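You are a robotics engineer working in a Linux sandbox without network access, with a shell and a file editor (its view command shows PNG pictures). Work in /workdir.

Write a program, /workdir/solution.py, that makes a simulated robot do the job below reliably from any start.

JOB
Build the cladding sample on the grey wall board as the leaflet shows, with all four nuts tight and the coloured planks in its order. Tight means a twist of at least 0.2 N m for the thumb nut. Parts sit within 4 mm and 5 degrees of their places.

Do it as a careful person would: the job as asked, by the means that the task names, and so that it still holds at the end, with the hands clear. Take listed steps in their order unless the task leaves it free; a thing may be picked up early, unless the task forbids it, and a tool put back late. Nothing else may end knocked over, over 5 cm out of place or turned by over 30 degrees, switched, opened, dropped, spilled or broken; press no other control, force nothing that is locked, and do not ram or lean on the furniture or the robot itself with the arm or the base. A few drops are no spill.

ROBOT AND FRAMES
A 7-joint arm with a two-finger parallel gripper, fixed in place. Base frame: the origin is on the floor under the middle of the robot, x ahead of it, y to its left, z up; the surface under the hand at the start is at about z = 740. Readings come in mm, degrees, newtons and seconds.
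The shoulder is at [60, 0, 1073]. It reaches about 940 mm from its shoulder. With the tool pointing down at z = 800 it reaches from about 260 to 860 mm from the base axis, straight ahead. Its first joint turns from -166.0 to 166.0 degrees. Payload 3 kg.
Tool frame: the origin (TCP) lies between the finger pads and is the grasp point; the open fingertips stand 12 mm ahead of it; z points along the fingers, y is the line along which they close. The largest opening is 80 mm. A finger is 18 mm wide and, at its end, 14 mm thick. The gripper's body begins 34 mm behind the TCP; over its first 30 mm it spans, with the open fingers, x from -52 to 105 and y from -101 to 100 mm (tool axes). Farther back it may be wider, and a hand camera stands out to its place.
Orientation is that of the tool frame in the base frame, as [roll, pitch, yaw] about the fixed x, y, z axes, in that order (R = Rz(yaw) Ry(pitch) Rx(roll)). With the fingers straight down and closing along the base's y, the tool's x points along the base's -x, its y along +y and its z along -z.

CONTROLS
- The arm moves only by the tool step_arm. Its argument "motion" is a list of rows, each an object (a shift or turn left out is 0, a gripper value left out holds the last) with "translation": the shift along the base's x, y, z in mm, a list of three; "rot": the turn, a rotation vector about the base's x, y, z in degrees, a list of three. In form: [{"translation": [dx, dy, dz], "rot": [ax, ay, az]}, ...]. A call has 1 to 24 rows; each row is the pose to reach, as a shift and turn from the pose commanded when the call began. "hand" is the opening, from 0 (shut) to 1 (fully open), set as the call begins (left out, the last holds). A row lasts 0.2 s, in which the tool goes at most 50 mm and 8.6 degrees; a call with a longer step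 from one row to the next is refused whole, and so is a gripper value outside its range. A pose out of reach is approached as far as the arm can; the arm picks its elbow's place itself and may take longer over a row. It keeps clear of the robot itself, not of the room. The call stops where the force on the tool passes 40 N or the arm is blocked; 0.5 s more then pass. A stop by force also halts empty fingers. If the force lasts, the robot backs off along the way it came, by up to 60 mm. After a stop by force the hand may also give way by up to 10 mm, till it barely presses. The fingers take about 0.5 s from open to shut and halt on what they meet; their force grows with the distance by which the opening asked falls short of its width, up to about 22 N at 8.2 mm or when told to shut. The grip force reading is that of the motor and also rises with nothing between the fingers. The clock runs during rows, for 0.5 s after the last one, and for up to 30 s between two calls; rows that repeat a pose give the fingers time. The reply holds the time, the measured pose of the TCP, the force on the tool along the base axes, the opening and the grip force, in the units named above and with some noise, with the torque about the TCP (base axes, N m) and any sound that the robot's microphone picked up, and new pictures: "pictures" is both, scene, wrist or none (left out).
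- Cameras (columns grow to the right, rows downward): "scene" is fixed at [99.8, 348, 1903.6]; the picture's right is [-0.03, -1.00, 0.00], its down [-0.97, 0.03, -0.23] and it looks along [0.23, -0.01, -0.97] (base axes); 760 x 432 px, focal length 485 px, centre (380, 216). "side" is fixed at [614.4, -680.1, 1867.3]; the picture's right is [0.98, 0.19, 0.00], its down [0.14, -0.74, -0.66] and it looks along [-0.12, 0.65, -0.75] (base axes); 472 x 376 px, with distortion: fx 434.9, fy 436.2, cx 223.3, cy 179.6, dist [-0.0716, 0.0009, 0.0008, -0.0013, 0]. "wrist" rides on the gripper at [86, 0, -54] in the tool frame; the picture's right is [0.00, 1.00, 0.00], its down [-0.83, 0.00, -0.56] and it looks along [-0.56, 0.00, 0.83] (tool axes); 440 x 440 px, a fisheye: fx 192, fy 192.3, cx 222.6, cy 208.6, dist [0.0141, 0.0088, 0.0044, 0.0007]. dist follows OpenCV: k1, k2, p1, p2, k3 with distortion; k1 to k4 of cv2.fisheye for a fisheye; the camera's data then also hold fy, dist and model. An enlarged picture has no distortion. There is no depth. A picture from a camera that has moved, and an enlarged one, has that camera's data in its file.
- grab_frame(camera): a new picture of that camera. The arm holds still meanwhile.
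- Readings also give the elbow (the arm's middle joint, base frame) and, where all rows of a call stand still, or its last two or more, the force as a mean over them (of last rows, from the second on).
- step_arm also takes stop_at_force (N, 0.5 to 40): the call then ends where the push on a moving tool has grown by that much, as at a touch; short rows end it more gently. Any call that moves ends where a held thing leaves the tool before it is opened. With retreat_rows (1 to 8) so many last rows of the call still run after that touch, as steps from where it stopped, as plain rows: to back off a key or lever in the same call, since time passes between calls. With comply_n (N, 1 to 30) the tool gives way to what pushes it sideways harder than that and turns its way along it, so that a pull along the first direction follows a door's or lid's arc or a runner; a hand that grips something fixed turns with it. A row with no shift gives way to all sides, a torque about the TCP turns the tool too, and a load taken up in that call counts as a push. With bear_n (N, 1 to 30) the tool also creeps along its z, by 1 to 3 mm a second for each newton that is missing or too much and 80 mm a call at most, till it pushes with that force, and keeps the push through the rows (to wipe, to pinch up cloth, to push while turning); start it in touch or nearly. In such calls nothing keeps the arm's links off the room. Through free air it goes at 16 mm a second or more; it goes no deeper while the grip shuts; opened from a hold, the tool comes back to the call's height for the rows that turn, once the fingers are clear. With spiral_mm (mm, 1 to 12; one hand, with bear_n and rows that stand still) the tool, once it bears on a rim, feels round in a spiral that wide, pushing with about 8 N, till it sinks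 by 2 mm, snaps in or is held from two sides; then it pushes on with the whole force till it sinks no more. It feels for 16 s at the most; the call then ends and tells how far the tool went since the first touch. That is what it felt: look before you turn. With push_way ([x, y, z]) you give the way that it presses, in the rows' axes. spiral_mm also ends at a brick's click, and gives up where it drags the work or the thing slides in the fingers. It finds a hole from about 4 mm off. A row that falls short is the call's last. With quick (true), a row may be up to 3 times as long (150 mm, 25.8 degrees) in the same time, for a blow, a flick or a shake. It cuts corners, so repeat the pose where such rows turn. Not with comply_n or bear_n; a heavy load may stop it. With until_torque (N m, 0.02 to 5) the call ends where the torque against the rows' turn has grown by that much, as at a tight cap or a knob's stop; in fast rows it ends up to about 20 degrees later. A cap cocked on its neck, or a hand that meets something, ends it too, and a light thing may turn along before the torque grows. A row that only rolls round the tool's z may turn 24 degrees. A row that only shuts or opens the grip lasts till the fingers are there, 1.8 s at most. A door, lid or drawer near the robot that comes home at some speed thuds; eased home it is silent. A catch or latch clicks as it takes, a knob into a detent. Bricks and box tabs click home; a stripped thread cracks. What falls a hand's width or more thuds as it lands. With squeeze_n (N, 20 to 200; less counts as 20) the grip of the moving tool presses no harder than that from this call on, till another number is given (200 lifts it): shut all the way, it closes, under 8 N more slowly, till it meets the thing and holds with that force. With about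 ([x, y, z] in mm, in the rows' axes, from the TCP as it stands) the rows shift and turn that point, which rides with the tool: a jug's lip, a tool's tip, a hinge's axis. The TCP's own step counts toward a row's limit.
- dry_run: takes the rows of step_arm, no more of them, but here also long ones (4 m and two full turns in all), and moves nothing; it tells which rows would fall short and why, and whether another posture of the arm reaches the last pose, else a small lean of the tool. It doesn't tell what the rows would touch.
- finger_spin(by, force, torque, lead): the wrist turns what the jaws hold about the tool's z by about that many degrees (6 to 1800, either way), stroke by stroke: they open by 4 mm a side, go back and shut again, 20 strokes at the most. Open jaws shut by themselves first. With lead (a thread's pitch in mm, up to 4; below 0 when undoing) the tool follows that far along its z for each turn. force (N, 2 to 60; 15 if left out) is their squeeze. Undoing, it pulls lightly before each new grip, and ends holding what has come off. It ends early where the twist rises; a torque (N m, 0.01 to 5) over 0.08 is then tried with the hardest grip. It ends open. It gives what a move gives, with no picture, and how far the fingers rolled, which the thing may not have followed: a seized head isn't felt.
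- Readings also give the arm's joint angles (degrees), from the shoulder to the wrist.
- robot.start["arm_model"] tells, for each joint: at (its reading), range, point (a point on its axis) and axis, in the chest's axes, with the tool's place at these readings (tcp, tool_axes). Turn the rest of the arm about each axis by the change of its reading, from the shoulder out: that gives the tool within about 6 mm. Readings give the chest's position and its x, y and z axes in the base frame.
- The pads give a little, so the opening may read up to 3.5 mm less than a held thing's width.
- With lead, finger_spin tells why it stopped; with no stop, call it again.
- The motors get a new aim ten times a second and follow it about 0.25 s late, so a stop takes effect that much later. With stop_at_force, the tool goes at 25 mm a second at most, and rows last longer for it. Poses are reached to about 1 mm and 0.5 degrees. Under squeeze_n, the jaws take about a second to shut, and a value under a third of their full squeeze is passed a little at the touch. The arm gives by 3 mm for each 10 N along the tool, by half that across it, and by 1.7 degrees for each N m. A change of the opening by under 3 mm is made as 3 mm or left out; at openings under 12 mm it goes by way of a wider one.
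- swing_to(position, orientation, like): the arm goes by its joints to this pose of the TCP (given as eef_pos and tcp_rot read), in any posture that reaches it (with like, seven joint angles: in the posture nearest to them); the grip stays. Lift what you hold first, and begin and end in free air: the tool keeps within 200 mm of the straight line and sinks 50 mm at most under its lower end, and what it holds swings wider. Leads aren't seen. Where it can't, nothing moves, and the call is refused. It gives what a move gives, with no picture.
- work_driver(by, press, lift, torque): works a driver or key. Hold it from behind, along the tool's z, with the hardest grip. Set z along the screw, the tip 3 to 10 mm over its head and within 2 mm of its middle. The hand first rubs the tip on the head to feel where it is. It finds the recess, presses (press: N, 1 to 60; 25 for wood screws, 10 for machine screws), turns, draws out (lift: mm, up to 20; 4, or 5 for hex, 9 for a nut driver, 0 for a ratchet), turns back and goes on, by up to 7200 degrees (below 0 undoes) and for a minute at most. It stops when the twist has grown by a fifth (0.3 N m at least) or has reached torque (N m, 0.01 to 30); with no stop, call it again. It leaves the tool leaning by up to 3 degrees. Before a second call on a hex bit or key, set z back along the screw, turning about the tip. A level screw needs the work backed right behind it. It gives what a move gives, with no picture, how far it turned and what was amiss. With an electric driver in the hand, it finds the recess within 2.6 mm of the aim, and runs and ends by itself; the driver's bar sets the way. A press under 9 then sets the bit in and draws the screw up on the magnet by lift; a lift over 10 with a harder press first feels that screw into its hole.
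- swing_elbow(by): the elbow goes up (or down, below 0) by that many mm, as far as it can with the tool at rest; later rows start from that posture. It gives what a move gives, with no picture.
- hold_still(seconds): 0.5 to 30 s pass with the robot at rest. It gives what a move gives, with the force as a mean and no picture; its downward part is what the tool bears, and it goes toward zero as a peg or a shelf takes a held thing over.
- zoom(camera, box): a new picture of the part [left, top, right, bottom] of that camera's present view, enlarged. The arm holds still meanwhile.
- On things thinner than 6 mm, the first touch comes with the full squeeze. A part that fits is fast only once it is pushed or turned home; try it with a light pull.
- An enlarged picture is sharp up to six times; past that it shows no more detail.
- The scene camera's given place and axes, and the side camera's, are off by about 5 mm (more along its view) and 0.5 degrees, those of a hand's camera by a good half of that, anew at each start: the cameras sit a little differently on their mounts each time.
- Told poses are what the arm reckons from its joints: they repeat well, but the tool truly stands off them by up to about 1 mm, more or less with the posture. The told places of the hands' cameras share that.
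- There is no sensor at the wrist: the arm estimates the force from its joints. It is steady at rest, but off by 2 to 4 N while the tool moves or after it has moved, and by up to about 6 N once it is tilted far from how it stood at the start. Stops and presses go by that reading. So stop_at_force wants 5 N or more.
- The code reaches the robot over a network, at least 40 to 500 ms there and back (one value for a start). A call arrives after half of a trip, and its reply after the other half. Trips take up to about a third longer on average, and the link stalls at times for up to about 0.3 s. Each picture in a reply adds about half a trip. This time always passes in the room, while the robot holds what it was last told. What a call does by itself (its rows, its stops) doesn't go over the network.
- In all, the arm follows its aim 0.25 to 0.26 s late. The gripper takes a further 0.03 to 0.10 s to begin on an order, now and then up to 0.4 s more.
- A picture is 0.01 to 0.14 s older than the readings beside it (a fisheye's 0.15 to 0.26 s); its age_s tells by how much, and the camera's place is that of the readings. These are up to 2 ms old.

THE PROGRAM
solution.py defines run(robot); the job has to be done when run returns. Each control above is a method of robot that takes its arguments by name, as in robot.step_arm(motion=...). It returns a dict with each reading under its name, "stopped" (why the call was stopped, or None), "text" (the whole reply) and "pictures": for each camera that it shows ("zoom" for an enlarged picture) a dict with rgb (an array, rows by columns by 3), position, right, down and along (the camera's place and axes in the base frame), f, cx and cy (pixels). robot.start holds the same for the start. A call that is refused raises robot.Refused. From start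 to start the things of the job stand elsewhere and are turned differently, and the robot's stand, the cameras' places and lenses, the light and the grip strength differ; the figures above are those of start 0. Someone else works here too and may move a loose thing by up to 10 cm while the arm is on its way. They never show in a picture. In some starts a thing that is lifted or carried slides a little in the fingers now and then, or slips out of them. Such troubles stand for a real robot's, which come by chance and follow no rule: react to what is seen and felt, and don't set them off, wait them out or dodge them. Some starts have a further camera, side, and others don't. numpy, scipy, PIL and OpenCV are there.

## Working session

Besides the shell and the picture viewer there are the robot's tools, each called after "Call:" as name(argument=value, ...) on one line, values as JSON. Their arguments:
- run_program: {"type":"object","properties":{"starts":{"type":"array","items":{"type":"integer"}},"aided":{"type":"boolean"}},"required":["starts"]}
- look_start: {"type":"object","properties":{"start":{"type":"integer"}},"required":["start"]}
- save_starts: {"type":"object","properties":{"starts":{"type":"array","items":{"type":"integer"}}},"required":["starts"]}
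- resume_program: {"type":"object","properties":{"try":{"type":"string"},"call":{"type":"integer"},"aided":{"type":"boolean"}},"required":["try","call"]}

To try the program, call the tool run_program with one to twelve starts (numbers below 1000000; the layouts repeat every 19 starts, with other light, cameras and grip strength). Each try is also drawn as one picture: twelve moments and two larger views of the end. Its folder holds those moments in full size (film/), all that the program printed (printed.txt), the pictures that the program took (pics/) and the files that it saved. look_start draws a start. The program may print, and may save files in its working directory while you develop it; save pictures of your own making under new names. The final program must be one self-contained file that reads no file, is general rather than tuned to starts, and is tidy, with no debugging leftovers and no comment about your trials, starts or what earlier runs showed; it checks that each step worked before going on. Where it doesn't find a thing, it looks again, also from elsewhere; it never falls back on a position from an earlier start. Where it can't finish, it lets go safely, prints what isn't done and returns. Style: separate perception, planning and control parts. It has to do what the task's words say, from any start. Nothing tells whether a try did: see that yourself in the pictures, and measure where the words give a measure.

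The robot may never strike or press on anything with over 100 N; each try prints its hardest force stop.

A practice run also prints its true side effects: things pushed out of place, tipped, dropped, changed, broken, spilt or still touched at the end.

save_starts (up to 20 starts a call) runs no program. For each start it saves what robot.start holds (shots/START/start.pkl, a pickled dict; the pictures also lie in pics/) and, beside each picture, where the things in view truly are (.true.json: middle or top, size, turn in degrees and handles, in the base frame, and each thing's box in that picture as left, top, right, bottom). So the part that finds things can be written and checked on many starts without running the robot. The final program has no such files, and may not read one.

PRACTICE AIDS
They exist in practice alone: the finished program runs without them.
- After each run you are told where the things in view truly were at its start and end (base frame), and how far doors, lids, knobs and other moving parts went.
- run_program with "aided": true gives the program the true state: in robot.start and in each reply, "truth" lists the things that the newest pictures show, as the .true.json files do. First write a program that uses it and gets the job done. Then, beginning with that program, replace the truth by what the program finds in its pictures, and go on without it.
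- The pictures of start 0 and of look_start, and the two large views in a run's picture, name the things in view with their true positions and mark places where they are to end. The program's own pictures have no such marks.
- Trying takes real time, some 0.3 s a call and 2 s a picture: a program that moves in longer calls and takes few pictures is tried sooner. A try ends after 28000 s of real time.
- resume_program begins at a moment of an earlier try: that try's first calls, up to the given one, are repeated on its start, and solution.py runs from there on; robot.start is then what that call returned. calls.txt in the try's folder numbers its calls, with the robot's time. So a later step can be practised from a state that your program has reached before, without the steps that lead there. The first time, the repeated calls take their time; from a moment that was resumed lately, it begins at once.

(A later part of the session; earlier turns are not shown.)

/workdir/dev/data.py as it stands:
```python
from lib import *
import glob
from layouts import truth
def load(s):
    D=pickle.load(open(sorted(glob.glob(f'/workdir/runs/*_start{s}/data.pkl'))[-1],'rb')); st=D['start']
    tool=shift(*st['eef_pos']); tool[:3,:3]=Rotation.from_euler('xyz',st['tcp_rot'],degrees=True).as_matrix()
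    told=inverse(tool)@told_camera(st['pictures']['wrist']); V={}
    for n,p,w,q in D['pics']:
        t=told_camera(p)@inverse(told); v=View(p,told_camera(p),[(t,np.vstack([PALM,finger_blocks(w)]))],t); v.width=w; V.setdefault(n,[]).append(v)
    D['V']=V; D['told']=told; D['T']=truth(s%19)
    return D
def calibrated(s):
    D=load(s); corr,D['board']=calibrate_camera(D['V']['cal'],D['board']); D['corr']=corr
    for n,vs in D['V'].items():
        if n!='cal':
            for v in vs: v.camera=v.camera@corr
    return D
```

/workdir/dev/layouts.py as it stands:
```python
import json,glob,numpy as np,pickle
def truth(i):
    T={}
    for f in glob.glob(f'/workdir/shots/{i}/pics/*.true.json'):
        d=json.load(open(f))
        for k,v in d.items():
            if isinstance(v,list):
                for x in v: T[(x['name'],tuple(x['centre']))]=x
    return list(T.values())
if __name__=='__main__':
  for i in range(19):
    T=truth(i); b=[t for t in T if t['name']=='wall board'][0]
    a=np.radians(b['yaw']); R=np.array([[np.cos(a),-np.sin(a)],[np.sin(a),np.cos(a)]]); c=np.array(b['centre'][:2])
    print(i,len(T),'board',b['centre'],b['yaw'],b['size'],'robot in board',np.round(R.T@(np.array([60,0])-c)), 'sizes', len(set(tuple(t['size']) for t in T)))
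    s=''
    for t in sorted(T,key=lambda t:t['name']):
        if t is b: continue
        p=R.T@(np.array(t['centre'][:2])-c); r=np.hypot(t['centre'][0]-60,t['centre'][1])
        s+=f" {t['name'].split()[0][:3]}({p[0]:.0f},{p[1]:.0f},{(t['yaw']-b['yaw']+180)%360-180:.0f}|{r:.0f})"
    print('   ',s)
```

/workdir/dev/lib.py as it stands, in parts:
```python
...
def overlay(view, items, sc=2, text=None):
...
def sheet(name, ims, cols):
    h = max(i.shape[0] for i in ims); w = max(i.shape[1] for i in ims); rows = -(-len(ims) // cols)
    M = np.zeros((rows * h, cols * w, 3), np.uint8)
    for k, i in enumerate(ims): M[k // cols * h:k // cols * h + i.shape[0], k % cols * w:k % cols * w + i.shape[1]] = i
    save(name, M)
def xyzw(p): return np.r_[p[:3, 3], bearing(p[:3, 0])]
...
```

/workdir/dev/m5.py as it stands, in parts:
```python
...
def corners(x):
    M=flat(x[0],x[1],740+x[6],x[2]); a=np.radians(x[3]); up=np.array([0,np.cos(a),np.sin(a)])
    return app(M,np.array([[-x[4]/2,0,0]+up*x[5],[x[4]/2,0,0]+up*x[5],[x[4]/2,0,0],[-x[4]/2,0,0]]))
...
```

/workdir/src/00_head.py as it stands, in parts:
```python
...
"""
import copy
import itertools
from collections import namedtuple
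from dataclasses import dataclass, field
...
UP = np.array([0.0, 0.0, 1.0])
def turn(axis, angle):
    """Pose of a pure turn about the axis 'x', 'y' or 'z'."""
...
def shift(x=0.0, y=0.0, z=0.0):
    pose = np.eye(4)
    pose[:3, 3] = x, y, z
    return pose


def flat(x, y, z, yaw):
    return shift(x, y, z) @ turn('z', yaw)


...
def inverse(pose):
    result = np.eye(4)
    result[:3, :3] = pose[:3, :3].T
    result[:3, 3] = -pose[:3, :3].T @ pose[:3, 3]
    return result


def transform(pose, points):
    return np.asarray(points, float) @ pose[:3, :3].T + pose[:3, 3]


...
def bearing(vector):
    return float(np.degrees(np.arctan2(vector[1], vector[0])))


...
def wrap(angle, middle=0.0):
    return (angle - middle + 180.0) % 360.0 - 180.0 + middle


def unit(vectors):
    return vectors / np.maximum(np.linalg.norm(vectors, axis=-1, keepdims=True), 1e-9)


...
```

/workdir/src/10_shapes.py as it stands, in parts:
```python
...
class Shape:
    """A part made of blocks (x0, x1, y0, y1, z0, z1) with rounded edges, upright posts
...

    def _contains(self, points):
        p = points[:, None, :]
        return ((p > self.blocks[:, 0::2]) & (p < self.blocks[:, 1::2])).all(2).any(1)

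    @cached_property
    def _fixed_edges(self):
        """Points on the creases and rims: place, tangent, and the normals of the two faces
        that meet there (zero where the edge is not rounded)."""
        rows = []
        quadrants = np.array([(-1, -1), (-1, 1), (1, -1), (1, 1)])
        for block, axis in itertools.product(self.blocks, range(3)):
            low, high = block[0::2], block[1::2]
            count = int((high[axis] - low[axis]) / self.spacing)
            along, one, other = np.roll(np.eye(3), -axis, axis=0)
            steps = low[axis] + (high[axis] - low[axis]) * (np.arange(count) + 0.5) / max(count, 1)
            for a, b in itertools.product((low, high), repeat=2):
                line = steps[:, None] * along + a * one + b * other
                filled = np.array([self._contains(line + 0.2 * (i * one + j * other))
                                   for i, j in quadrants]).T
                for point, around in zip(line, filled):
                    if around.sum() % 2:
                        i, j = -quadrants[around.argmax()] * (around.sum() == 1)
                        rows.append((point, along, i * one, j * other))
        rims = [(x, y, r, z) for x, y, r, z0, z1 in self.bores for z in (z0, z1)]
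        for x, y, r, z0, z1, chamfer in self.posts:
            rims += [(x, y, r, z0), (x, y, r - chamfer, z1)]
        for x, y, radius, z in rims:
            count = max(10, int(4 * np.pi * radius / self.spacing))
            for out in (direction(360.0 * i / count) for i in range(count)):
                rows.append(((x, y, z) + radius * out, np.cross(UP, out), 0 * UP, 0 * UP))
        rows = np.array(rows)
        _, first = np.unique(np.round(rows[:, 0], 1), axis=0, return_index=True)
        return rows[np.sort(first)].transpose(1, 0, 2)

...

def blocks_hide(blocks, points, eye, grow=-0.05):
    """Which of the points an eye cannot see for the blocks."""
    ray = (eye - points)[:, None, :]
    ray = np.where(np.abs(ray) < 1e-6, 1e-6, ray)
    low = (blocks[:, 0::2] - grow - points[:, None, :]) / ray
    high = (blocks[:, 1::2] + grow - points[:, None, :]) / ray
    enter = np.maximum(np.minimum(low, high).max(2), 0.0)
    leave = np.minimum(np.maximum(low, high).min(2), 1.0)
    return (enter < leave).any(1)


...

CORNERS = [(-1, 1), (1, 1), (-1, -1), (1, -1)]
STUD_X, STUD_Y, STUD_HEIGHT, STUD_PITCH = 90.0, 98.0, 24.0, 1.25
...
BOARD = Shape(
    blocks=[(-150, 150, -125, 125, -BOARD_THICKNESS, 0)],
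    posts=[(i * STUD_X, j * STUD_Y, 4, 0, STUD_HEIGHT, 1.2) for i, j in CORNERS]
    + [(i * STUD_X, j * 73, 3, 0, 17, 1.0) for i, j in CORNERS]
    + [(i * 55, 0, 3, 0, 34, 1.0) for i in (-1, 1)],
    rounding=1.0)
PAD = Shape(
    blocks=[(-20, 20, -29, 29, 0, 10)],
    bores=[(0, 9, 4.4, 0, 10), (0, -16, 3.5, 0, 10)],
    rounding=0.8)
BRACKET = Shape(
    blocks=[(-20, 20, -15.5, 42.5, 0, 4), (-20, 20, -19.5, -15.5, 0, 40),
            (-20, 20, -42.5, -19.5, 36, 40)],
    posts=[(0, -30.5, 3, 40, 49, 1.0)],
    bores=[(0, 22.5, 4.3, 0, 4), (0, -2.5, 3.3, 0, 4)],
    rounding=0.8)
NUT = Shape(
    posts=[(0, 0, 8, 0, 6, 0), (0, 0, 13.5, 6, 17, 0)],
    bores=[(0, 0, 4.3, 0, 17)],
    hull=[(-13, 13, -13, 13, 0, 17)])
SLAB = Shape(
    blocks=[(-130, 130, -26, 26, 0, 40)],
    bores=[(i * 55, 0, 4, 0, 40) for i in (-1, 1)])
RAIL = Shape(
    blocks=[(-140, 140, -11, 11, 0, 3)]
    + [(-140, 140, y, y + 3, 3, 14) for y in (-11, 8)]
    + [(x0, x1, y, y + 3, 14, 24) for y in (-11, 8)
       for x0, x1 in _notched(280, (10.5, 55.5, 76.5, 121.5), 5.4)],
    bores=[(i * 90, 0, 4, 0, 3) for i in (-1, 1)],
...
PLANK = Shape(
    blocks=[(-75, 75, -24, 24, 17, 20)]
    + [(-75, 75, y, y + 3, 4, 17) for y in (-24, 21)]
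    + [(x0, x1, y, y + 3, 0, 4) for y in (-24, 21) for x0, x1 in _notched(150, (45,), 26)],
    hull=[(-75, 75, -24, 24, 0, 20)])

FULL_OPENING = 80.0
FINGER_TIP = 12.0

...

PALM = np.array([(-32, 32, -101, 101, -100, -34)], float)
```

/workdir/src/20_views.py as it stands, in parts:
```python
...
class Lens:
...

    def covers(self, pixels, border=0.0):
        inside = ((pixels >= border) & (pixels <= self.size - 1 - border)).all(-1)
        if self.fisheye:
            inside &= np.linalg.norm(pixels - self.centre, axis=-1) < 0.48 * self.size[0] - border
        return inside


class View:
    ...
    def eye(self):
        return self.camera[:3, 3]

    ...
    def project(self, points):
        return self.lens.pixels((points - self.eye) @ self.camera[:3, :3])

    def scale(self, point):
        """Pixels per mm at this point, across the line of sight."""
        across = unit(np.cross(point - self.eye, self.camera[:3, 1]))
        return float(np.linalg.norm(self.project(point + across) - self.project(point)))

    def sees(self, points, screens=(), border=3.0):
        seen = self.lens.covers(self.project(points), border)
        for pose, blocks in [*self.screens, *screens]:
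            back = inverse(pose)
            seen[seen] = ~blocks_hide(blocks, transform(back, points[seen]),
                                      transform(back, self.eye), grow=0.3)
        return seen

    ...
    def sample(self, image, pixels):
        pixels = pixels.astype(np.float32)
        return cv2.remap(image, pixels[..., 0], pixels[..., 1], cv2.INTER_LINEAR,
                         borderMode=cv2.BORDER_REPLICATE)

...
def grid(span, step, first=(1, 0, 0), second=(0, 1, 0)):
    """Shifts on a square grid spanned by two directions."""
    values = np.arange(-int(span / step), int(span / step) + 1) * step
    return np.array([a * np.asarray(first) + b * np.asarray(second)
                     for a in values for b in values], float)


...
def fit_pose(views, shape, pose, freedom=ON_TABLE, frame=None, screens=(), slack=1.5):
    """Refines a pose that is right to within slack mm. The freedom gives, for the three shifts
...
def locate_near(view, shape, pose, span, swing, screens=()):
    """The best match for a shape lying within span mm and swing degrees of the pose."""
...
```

View /tmp/a.png

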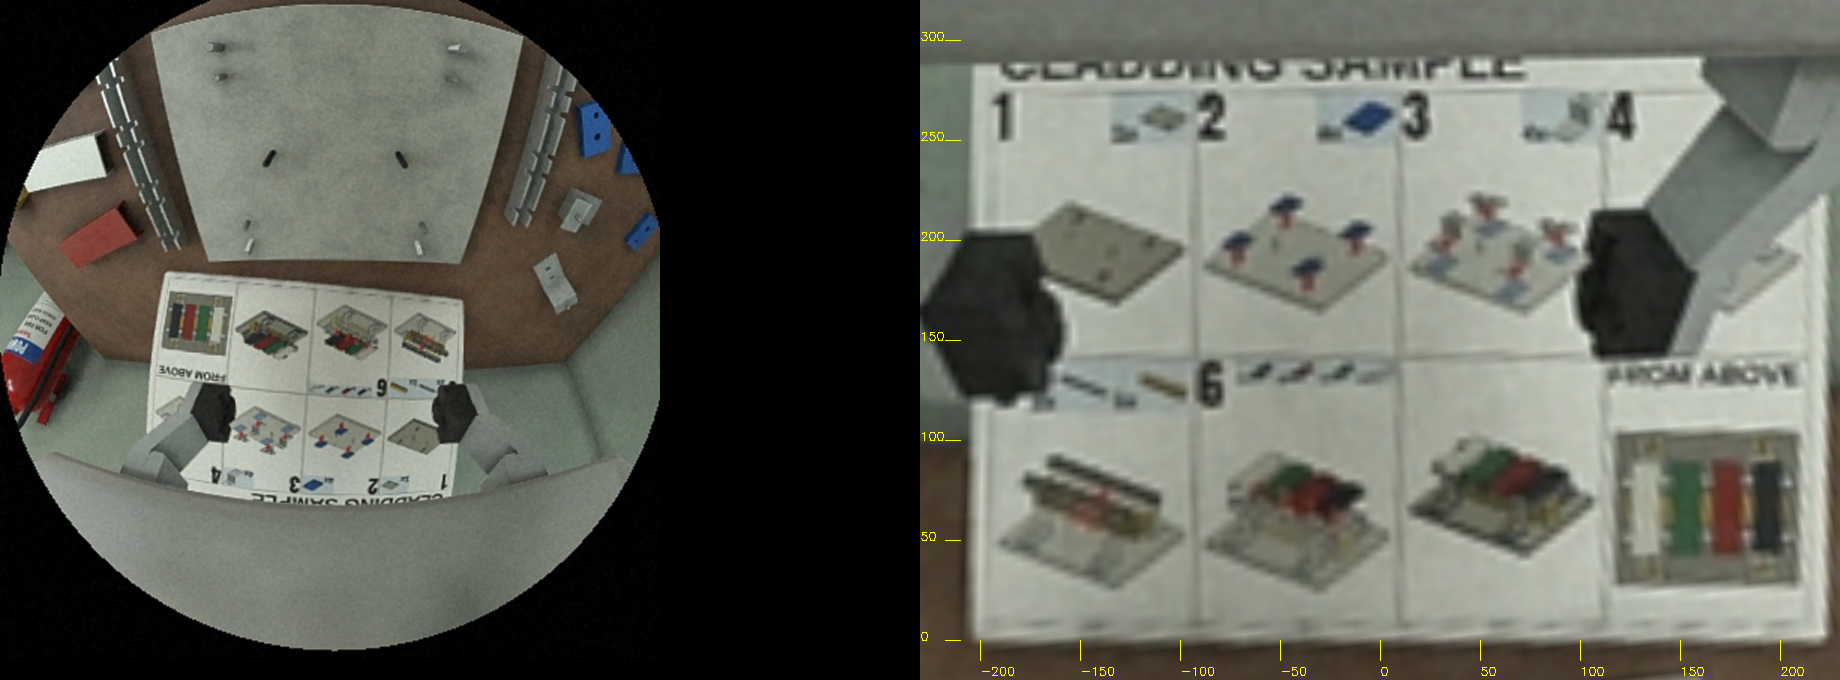

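```bash
cd /workdir; python3 - <<'E'
import pickle,numpy as np
print({(tuple(np.round(st['chest position'])),tuple(st['arm_model']['point'][0]),round(st['gripper_width'])) for st in (pickle.load(open(f'/workdir/shots/{i}/start.pkl','rb')) for i in range(19))})
E
cat >> src/00_head.py <<'E'


class Boxes:
    """The blocks (x0, x1, y0, y1, z0, z1) of several things, given as (pose, blocks) pairs."""

    def __init__(self, placed):
        placed = list(placed)
        self.owners = np.repeat(np.arange(len(placed)), [len(blocks) for _, blocks in placed])
        poses = np.array([pose for pose, _ in placed]).reshape(-1, 4, 4)[self.owners]
        blocks = np.vstack([np.zeros((0, 6))] + [blocks for _, blocks in placed])
        self.axes = poses[:, :3, :3]
        self.halves = (blocks[:, 1::2] - blocks[:, 0::2]) / 2
        middles = blocks[:, 0::2] + self.halves
        self.centres = poses[:, :3, 3] + np.einsum('nij,nj->ni', self.axes, middles)
        self.extents = np.einsum('nij,nj->ni', np.abs(self.axes), self.halves)

    def gap(self, other, enough=30.0):
        """The smallest gap to the other boxes, by separating axes; negative if they overlap."""
        apart = np.abs(self.centres[:, None] - other.centres) - self.extents[:, None] - other.extents
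        i, j = np.nonzero(apart.max(2) < enough)
        if not len(i):
            return enough
        mine, theirs = self.axes[i].transpose(0, 2, 1), other.axes[j].transpose(0, 2, 1)
        crossed = np.cross(mine[:, :, None], theirs[:, None, :]).reshape(-1, 9, 3)
        parallel = np.linalg.norm(crossed, axis=2, keepdims=True) < 0.01
        axes = np.concatenate([mine, theirs, np.where(parallel, UP, unit(crossed))], axis=1)
        gaps = (np.abs(axes @ (self.centres[i] - other.centres[j])[:, :, None])
                - np.abs(axes @ self.axes[i]) @ self.halves[i][:, :, None]
                - np.abs(axes @ other.axes[j]) @ other.halves[j][:, :, None])
        return float(min(gaps.max(1).min(), enough))
E
python3 - <<'E'
import re
p='/workdir/src/10_shapes.py'; s=open(p).read()
s=s.replace('''CORNERS = [(-1, 1)''','''TABLE_Z = 740.0
CORNERS = [(-1, 1)''')
s=s.replace('''FULL_OPENING = 80.0
''','''# The leaflet's frame lies under the middle of its lower edge, with y up the leaning sheet.
LEAFLET = Shape(blocks=[(-213, 213, 0, 305, -2, 0)], hull=[(-216, 216, -3, 310, -260, 2)],
                spacing=4.0)
LEAFLET_LEAN = turn('x', 60.0)
LEAFLET_STRIPES = [(124.0, 66.0, 0.0), (144.0, 66.0, 0.0), (164.0, 66.0, 0.0), (184.0, 66.0, 0.0)]


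@dataclass(eq=False)
class Kind:
    """A kind of part. It looks the same in so many turns about its z. A pinch is a point of
    the part for the fingertips, the bearing along which they close, and the width there."""

    name: str
    shape: Shape
    paint: str
    count: int = 1
    turns: int = 2
    pinches: tuple = ()


def _pinches_along(offsets, height, width):
    return [((side * x, 0, height), 90, width) for x in offsets for side in ((-1, 1) if x else (1,))]


WALL_BOARD = Kind('wall board', BOARD, 'grey')
PADS = Kind('pad', PAD, 'blue', 4, 1,
            [((0, y, 9), 0, 40) for y in (0, -12, 12)] + [((0, 0, 9), 90, 58)])
BRACKETS = Kind('bracket', BRACKET, 'grey', 4, 1, [((0, -19, 28), 0, 40), ((0, -29, 33), 90, 27)])
NUTS = Kind('thumb nut', NUT, 'brass', 4, 12, [((0, 0, 15), yaw, 27) for yaw in range(0, 180, 30)])
SLABS = Kind('slab', SLAB, 'yellow', pinches=_pinches_along((0, 25, 60, 100), 28, 52))
RAILS = Kind('rail', RAIL, 'grey', 2, pinches=_pinches_along((0, 33, 66, 105), 17, 22))
PLANKS = [Kind(f'{paint} plank', PLANK, paint, pinches=_pinches_along((0, 20, 45, 62), 17, 48))
          for paint in ('white', 'green', 'red', 'black')]
KIT = [SLABS, *PLANKS, RAILS, BRACKETS, PADS, NUTS]


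@dataclass(eq=False)
class Part:
    """A part at a pose, with how well it matched and the pixels per mm it was seen at."""

    kind: Kind
    pose: np.ndarray
    match: float = 1.0
    detail: float = 0.0

    @property
    def solid(self):
        return self.pose, self.kind.shape.hull

    @property
    def middle(self):
        return transform(self.pose, self.kind.shape.middle)

    def overlaps(self, other):
        return Boxes([self.solid]).gap(Boxes([other.solid])) < -2.0


FULL_OPENING = 80.0
''')
s=s.replace('''PALM = np.array([(-32, 32, -101, 101, -100, -34)], float)
''','''PALM = np.array([(-22, 22, -102, 102, -42, -34), (-32, 32, -103, 103, -100, -42)], float)
CAMERA_AND_WRIST = np.array([(-60, 108, -60, 60, -110, -40), (-62, 62, -62, 62, -290, -100)], float)
''')
open(p,'w').write(s)
p='/workdir/src/20_views.py'; s=open(p).read()
s=s.replace('''    def covers(self''','''    def rays(self, pixels):
        """Directions in the camera's frame for pixels of a fisheye."""
        side = (pixels - self.centre) / self.focal
        angle = bent = np.minimum(np.linalg.norm(side, axis=-1, keepdims=True), 1.25)
        for _ in range(4):
            angle = bent / np.polyval([*self.dist[::-1], 1.0], angle ** 2)
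        return np.concatenate([unit(side) * np.sin(angle), np.cos(angle)], axis=-1)

    def covers(self''')
open(p,'w').write(s)
E
cat > src/25_finding.py <<'E'


# ======================================================================================
# Perception: colours, and finding things on the table
# ======================================================================================

# Log ratios of red and of blue to green, against the grey of the hand.
TINTS = {'table': (0.20, -0.14), 'grey': (0.0, 0.0), 'blue': (-0.50, 0.52),
         'green': (-0.34, -0.18), 'red': (0.78, -0.15), 'yellow': (0.15, -0.56)}
PALM_PATCH = grid(10.0, 2.0, (0, 3, 0), (0, 0, 0.5)) + (30.0, 0.0, -52.0)


def tint_and_light(levels):
    logs = np.log(levels + 8.0)
    return logs[..., [0, 2]] - logs[..., 1:2], logs.mean(-1)


def soft_step(values):
    return 0.5 + 0.5 * np.tanh(values)


class Overhead:
    """A whole wrist picture, sorted by paint and laid out on a grid as if seen from straight
    above. A layer of it shows rightly what lies at that layer's height over the table."""

    def __init__(self, view, screens=(), centre=None, half=520.0, cell=2.0):
        self.view, self.screens, self.cell = view, list(screens), cell
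        centre = view.eye if centre is None else centre
        steps = np.arange(-half, half + 1.0, cell)
        x, y = np.meshgrid(centre[0] + steps, centre[1] + steps, indexing='ij')
        self.points = np.dstack([x, y, np.full_like(x, TABLE_Z)])
        self.paints = self._sort_paints()
        self._pixels, self._layers = {}, {}

    def _open_pixels(self):
        """Where the picture shows the table's plane, not hidden by any screen."""
        view = self.view
        pixels = np.dstack(np.meshgrid(*(np.arange(1.5, size, 4.0) for size in view.lens.size)))
        rays = view.lens.rays(pixels).reshape(-1, 3) @ view.camera[:3, :3].T
        ends = view.eye + rays * (TABLE_Z - view.eye[2]) / np.minimum(rays[:, 2:], -0.05)
        seen = (view.sees(ends, self.screens) & (rays[:, 2] < -0.3)).reshape(pixels.shape[:2])
        seen &= view.lens.covers(pixels, 4.0)
        return cv2.resize(seen.astype(np.float32), view.rgb.shape[1::-1]) > 0.9

    def _sort_paints(self):
        view, seen = self.view, self._open_pixels()
        tint, light = tint_and_light(view.levels)
        tint -= np.median(view.sample(tint, view.project(transform(view.tool, PALM_PATCH))[None])[0], 0)
        misses = np.stack([np.linalg.norm(tint - wanted, axis=2) for wanted in TINTS.values()])
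        shares = np.exp(-(misses - misses.min(0)) / 0.04)
        paints = dict(zip(TINTS, shares / shares.sum(0)))
        paints['sure table'] = seen & (misses[0] < 0.08)
        light -= np.median(light[paints['sure table'] if paints['sure table'].any() else seen])
        bright = soft_step((light - 0.58) / 0.12)
        paints.update(white=paints['grey'] * bright, black=paints['grey'] * (1.0 - bright), seen=1.0,
                      brass=np.maximum(paints['yellow'], soft_step((light - 0.9) / 0.12)))
        return {name: (share * seen).astype(np.float32) for name, share in paints.items()}

    def layer(self, paint, height=0.0):
        height = 4.0 * round(height / 4.0)
        if height not in self._pixels:
            self._pixels[height] = self.view.project(self.points + height * UP)
        if (paint, height) not in self._layers:
            self._layers[paint, height] = self.view.sample(self.paints[paint], self._pixels[height])
        return self._layers[paint, height]

    def share(self, paint, points):
        """How much of these points shows the paint."""
        return float(self.view.sample(self.paints[paint], self.view.project(points)[None]).mean())

    def matches(self, paint, stencil, places, yaws):
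        """How well the stencil fits the paint at each yaw and each place (grid indices)."""
        heights = 4.0 * np.round(stencil.inside[:, 2] / 4.0)
        levels, level_of = np.unique(heights, return_inverse=True)
        layers = [self.layer(paint, level) for level in levels]
        stack = np.stack(layers + [np.minimum(self.layer(paint), layers[-1])])
        border = int(np.linalg.norm(stencil.around, axis=1).max() / self.cell) + 2
        stack = np.pad(stack, ((0, 0), (border, border), (border, border)))
        strides = np.array([stack.shape[2], 1])
        starts = (places + border) @ strides
        points = np.vstack([stencil.inside, stencil.around])
        planes = np.r_[level_of, np.full(len(stencil.around), len(levels))] * stack[0].size
        weights = np.r_[np.full(len(stencil.inside), 1.0 / len(stencil.inside)),
                        np.full(len(stencil.around), -1.0 / len(stencil.around))].astype(np.float32)
        offsets = [np.round(transform(turn('z', yaw), points)[:, :2] / self.cell).astype(int)
                   @ strides + planes for yaw in yaws]
        return np.array([stack.take(starts[:, None] + offset) @ weights for offset in offsets])


class Stencil:
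    """Points on top of a shape that rests on the table, and points on the table around it."""

    def __init__(self, shape, rest=None, most=90):
        if rest is None:
            rest = shift(z=-shape.corners[:, 2].min())
        self.rest = shift(*-transform(rest, shape.middle)[:2]) @ rest
        cells = grid(shape.radius + 12.0, 2.0)
        back = inverse(self.rest)
        tops = np.zeros(len(cells))
        for height in np.arange(1.0, transform(self.rest, shape.corners)[:, 2].max(), 2.0):
            tops[shape.fills(transform(back, cells + height * UP))] = height
        filled = (tops > 0).reshape(int(np.sqrt(len(cells))), -1)
        depth = (ndimage.distance_transform_edt(filled) - ndimage.distance_transform_edt(~filled))
        inside = (cells + tops[:, None] * UP)[depth.ravel() > 1.5]
        around = cells[(depth.ravel() < -2.5) & (depth.ravel() > -4.5)]
        shuffle = np.random.default_rng(0).permutation
        self.inside, self.around = shuffle(inside)[:most], shuffle(around)[:most]


@functools.cache
def stencil_of(kind):
    return Stencil(kind.shape)


def refine(view, kind, pose, span, screens=()):
    """The edge fit of a part near the pose, tried either way round if its ends differ."""
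    middle = transform(pose, kind.shape.middle)
    swing = 0.0 if kind is NUTS else min(8.0, np.degrees(span / kind.shape.radius))
    poses = [pose] + [flat(*middle, 180.0) @ shift(*-middle) @ pose] * (kind.turns == 1)
    fits = [fit_pose([view], kind.shape, locate_near(view, kind.shape, guess, span, swing, screens),
                     screens=screens) for guess in poses]
    return max(fits, key=lambda fit: fit.support)


def find_parts(overhead, kind, table, taken, most):
    """Up to so many parts of this kind that lie on the table, clear of those already taken."""
    stencil, view = stencil_of(kind), overhead.view
    height = np.median(stencil.inside[:, 2])
    stride = 4 if kind is WALL_BOARD else 2
    shown = ndimage.uniform_filter(overhead.layer(kind.paint, height), 5)[::stride, ::stride] > 0.5
    places = stride * np.argwhere(shown & table.holds(overhead.points[::stride, ::stride]))
    if not len(places):
        return []
    span = {1: 360.0, 2: 180.0}.get(kind.turns, 0.1)
    yaws = np.arange(0.0, span, np.degrees(3.0 * stride / kind.shape.radius))
    scores = overhead.matches(kind.paint, stencil, places, yaws)
    best, points = scores.max(0), overhead.points[tuple(places.T)]
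    found = []
    for _ in range(most + 8):
        index = best.argmax()
        if best[index] < 0.42 or len(found) == most:
            break
        pose = flat(*points[index], yaws[scores[:, index].argmax()]) @ stencil.rest
        part = Part(kind, pose, float(best[index]), view.scale(points[index]))
        best[kind.shape.fills(transform(inverse(pose), points + UP), grow=12.0)] = 0.0
        if not any(Part(kind, pose).overlaps(other) for other in taken + found):
            fit = refine(view, kind, pose, 3.0 * stride, overhead.screens)
            part.pose, part.match = fit.pose, part.match * fit.support
            if fit.support > 0.45:
                found.append(part)
    return found


@dataclass
class Table:
    """The table top: its frame has y pointing away from the robot. The walls are given by the
    directions, in that frame, of the edges at which they stand."""

    pose: np.ndarray
    half: np.ndarray
    walls: tuple = ((-1, 0), (1, 0), (0, 1))

    def holds(self, points, margin=0.0):
        return (np.abs(transform(inverse(self.pose), points)[..., :2]) < self.half - margin).all(-1)

    def spot(self, x, y, z=0.0):
        """A point over the table, with x and y from -1 to 1 between its edges."""
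        return transform(self.pose, (x * self.half[0], y * self.half[1], z))


def find_table(views):
    """The rectangle that the table's colour fills in these whole wrist pictures."""
    overheads = [Overhead(view, centre=SHOULDER, half=1300.0, cell=5.0) for view in views]
    votes = sum(overhead.layer('sure table') for overhead in overheads)
    looks = sum(overhead.layer('seen') for overhead in overheads)
    region = ndimage.binary_opening(ndimage.uniform_filter(votes - 0.55 * looks, 3) > 0.05,
                                    iterations=2)
    labels, count = ndimage.label(ndimage.binary_dilation(region, iterations=8))
    if not count:
        return None
    region &= labels == 1 + np.argmax(ndimage.sum(region, labels, range(1, count + 1)))
    centre, size, yaw = cv2.minAreaRect(overheads[0].points[region][:, :2].astype(np.float32))
    quarters = round(wrap(bearing(np.array(centre) - SHOULDER[:2]) - 90.0 - yaw) / 90.0)
    return Table(flat(*centre, TABLE_Z, yaw + 90.0 * quarters), np.roll(size, quarters) / 2 + 3.0)
E
python3 - <<'E'
p='/workdir/src/10_shapes.py'; s=open(p).read()
s=s.replace('''    def _contains(self, points):
        p = points[:, None, :]
        return ((p > self.blocks[:, 0::2]) & (p < self.blocks[:, 1::2])).all(2).any(1)
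''','''    def fills(self, points, grow=0.0):
        """Which points lie in the shape, taken without its bores and hollows."""
        if len(self.blocks):
            return blocks_hold(self.hull, points, grow)
        return np.any([(np.linalg.norm(points[:, :2] - (x, y), axis=1) < radius + grow)
                       & (points[:, 2] > z0 - grow) & (points[:, 2] <= z1 + grow)
                       for x, y, radius, z0, z1, _ in self.posts], axis=0)
''').replace('''self._contains(line + 0.2 * (i * one + j * other))''','''blocks_hold(self.blocks, line + 0.2 * (i * one + j * other))''')
s=s.replace('''def blocks_hide(''','''def blocks_hold(blocks, points, grow=0.0):
    points = points[:, None, :]
    return ((points > blocks[:, 0::2] - grow) & (points < blocks[:, 1::2] + grow)).all(2).any(1)


def blocks_hide(''')
open(p,'w').write(s)
p='/workdir/src/00_head.py'; s=open(p).read()
s=s.replace('import copy\n','import copy\nimport functools\n')
open(p,'w').write(s)
E
cat > dev/c3.py <<'E'
from lib import *
import data
from layouts import truth
def nearest(T,p):
    c=[t for t in T if p.kind.name.split()[-1] in t['name'] and (p.kind.name==t['name'] or 'plank' not in t['name'])]
    if not c: return 'nut'
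    t=min(c,key=lambda t:np.linalg.norm(p.pose[:2,3]-t['centre'][:2])); per=360/p.kind.turns
    return '%.0f/%.0f'%(np.linalg.norm(p.pose[:2,3]-t['centre'][:2]),abs((bearing(p.pose[:3,0])-t['yaw']+per/2)%per-per/2))
if __name__=='__main__':
  ims=[]
  for s in range(19,25):
    D=data.calibrated(s); V=[D['V'][n][0] for n in('over','left','right')]
    t0=time.time(); tb=find_table(V); print(s,'table',xyzw(inverse(D['F'])@tb.pose),tb.half,round(time.time()-t0,2))
    t0=time.time(); b=find_parts(Overhead(V[0]),WALL_BOARD,tb,[],1); print('  board',[(nearest(D['T'],p),round(p.match,2)) for p in b],round(time.time()-t0,2))
    for v in V:
        t0=time.time(); o=Overhead(v,[(b[0].pose,BOARD.blocks)]); found=[]
        for k in KIT: found+=find_parts(o,k,tb,b+found,k.count)
        print('  ',round(time.time()-t0,1),' '.join(f"{p.kind.name[:3]}:{nearest(D['T'],p)}({p.match:.2f})" for p in found))
        ims.append(overlay(v,[(p.kind.shape,p.pose) for p in found+b],sc=1))
  sheet('/tmp/a.png',ims[:12],4)
E
python3 dev/c3.py
```

```text
{((np.float64(-0.0), np.float64(0.0), np.float64(1073.0)), (60.0, 0.0, 0.0), 80)}
19 table [ 2.47 57.63  0.    0.  ] [556.31 344.18] 0.24
  board [('3/0', 0.91)] 0.86
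   2.7 sla:56/0(0.41) whi:2/0(0.86) gre:2/0(0.94) red:3/0(0.95) bla:524/81(0.47) rai:2/0(0.81) rai:215/80(0.35) bra:3/0(0.93) bra:2/1(0.85) bra:3/0(0.90) bra:526/116(0.65) pad:3/1(0.91) pad:2/0(0.86) pad:2/1(0.98) pad:2/1(0.98) thu:nut(0.99) thu:nut(0.99) thu:nut(0.99) thu:nut(0.98)
   1.9 whi:309/35(0.34) bla:194/89(0.79) rai:1/1(0.70) rai:465/88(0.37) bra:2/0(0.90) bra:3/1(0.97) bra:3/0(0.92) bra:1/1(0.94) pad:2/0(1.00) pad:2/1(0.91) pad:1/0(1.00) pad:2/0(0.96) thu:nut(0.84) thu:nut(0.70) thu:nut(0.38) thu:nut(0.28)
   1.6 sla:1/1(0.91) whi:2/1(0.98) gre:2/1(0.95) red:3/0(0.97) bla:2/0(0.98) rai:3/0(0.82) rai:449/88(0.49) bra:84/5(0.83) bra:253/92(0.45) bra:530/88(0.55) bra:466/0(0.52) thu:nut(0.64)
20 table [-1.77 52.73  0.    6.44] [559.46 345.69] 0.16
  board [('3/1', 0.81)] 0.34
   2.3 sla:3/0(0.81) whi:3/1(0.74) gre:1/0(0.96) red:4/0(0.95) bla:529/88(0.52) rai:6/0(0.77) rai:260/86(0.34) bra:2/1(0.87) bra:3/0(0.82) bra:3/0(0.86) bra:574/99(0.47) pad:2/0(0.93) pad:3/1(0.78) pad:3/1(0.78) pad:10/56(0.40) thu:nut(0.88) thu:nut(0.84) thu:nut(0.98) thu:nut(0.98)
   2.0 whi:568/78(0.48) bla:173/90(0.61) rai:5/1(0.64) rai:308/85(0.26) bra:4/0(0.92) bra:3/0(0.91) bra:2/0(0.88) bra:2/0(0.82) pad:3/1(1.00) pad:3/0(0.97) pad:3/1(0.94) thu:nut(0.79) thu:nut(0.58) thu:nut(0.53) thu:nut(0.43)
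   1.8 sla:2/0(0.89) whi:2/0(0.83) gre:1/0(1.00) red:4/0(0.94) bla:2/0(0.93) rai:1/0(0.73) rai:396/10(0.41) bra:173/166(0.74) bra:535/46(0.42) thu:nut(0.79)
21 table [ 3.95 80.94  0.   -2.2 ] [559.67 349.49] 0.16
  board [('1/0', 0.91)] 0.33
   2.5 sla:2/1(0.76) whi:2/1(0.96) gre:1/0(0.89) red:42/0(0.47) bla:702/13(0.41) rai:2/0(0.82) rai:202/89(0.31) bra:3/0(0.91) bra:3/0(0.95) bra:2/0(0.94) bra:612/90(0.57) pad:2/1(1.00) pad:2/1(0.95) pad:2/2(0.95) pad:2/0(0.96) thu:nut(0.98) thu:nut(0.97) thu:nut(0.68) thu:nut(0.55)
   2.5 whi:369/7(0.51) bla:346/8(0.60) rai:3/0(0.75) rai:366/1(0.26) bra:1/0(0.98) bra:1/1(0.89) bra:2/0(0.93) bra:1/0(0.95) pad:2/1(0.94) pad:1/0(1.00) pad:1/1(0.98) pad:1/0(0.77) thu:nut(0.39)
   1.7 sla:1/0(0.93) whi:2/1(0.99) gre:2/0(0.78) red:3/0(0.97) bla:694/9(0.58) rai:2/0(0.80) rai:284/88(0.31) bra:605/69(0.49) pad:12/78(0.32) thu:nut(0.90) thu:nut(0.45) thu:nut(0.35) thu:nut(0.43)
22 table [14.87 74.28  0.   -3.  ] [559.85 345.95] 0.15
  board [('2/0', 0.86)] 0.33
   2.2 sla:4/0(0.65) whi:3/0(0.90) gre:2/0(0.97) red:19/32(0.37) bla:2/0(0.87) rai:2/0(0.62) rai:3/0(0.80) bra:2/0(0.92) bra:3/0(0.83) bra:2/0(0.82) bra:803/132(0.42) pad:1/1(1.00) pad:2/1(0.85) pad:2/1(0.78) pad:3/3(0.52) thu:nut(0.99) thu:nut(0.99) thu:nut(0.82) thu:nut(0.91)
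   1.9 whi:372/0(0.44) bla:183/74(0.51) rai:1/1(0.75) rai:446/88(0.36) bra:1/0(0.94) bra:1/0(0.94) bra:2/0(0.96) bra:3/0(0.87) pad:2/0(1.00) pad:1/1(0.88) pad:2/1(1.00) pad:2/0(0.90) thu:nut(0.84) thu:nut(0.84) thu:nut(0.32) thu:nut(0.26)
   1.7 sla:2/0(0.90) whi:2/0(0.96) gre:1/0(0.78) red:2/1(0.93) bla:1/0(0.96) rai:2/0(0.76) rai:436/86(0.43) bra:113/81(0.75) bra:569/95(0.50) bra:572/69(0.49) thu:nut(0.81) thu:nut(0.79)
23 table [-1.43 94.46  0.   -2.8 ] [559.95 347.61] 0.15
  board [('3/0', 0.88)] 0.34
   2.3 sla:1/0(0.85) whi:530/80(0.47) gre:2/0(0.93) red:2/0(0.94) bla:1/0(0.94) rai:4/0(0.76) rai:2/1(0.76) bra:4/0(0.98) bra:4/0(0.87) bra:531/93(0.60) bra:4/1(0.86) pad:3/0(0.82) pad:4/1(0.99) pad:3/0(0.82) pad:4/0(0.93) thu:nut(0.88) thu:nut(0.82) thu:nut(0.96) thu:nut(0.95)
   2.1 whi:503/71(0.52) bla:206/29(0.66) rai:6/0(0.73) rai:403/88(0.34) bra:4/0(0.90) bra:4/0(0.94) bra:3/0(0.97) bra:3/1(0.91) pad:3/0(1.00) pad:3/1(1.00) pad:4/1(0.99) pad:2/0(0.99) thu:nut(0.87) thu:nut(0.72)
   1.6 sla:1/0(0.95) whi:3/0(0.85) gre:2/0(0.78) red:2/0(0.98) bla:2/1(0.94) rai:3/0(0.80) rai:479/90(0.42) bra:231/11(0.74) bra:257/52(0.50) bra:238/160(0.63) bra:462/164(0.60) thu:nut(1.00) thu:nut(0.70)
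24 table [-1.33 98.91  0.   -1.41] [560.55 344.5 ] 0.16
  board [('1/0', 0.85)] 0.35
   2.1 sla:46/26(0.38) whi:0/0(0.84) gre:1/0(0.94) red:60/2(0.32) bla:1/1(0.87) rai:1/0(0.79) rai:2/1(0.78) bra:2/0(0.93) bra:2/0(0.82) bra:2/0(0.84) bra:464/152(0.62) pad:2/1(0.90) pad:1/0(0.97) pad:1/1(0.95) thu:nut(0.99) thu:nut(0.99) thu:nut(0.96) thu:nut(0.83)
   2.4 whi:545/76(0.53) bla:169/74(0.72) rai:4/0(0.79) rai:250/89(0.27) bra:2/0(0.95) bra:1/1(0.96) bra:1/0(0.92) bra:2/0(0.93) pad:1/1(1.00) pad:1/0(0.97) pad:1/0(1.00) pad:2/1(0.90) thu:nut(0.99) thu:nut(0.99) thu:nut(0.87) thu:nut(0.41)
   1.6 sla:1/1(0.83) whi:2/0(0.80) gre:2/0(0.94) red:2/0(0.93) bla:1/1(0.94) rai:1/0(0.74) rai:270/86(0.31) bra:167/117(0.56) bra:140/60(0.68)
```

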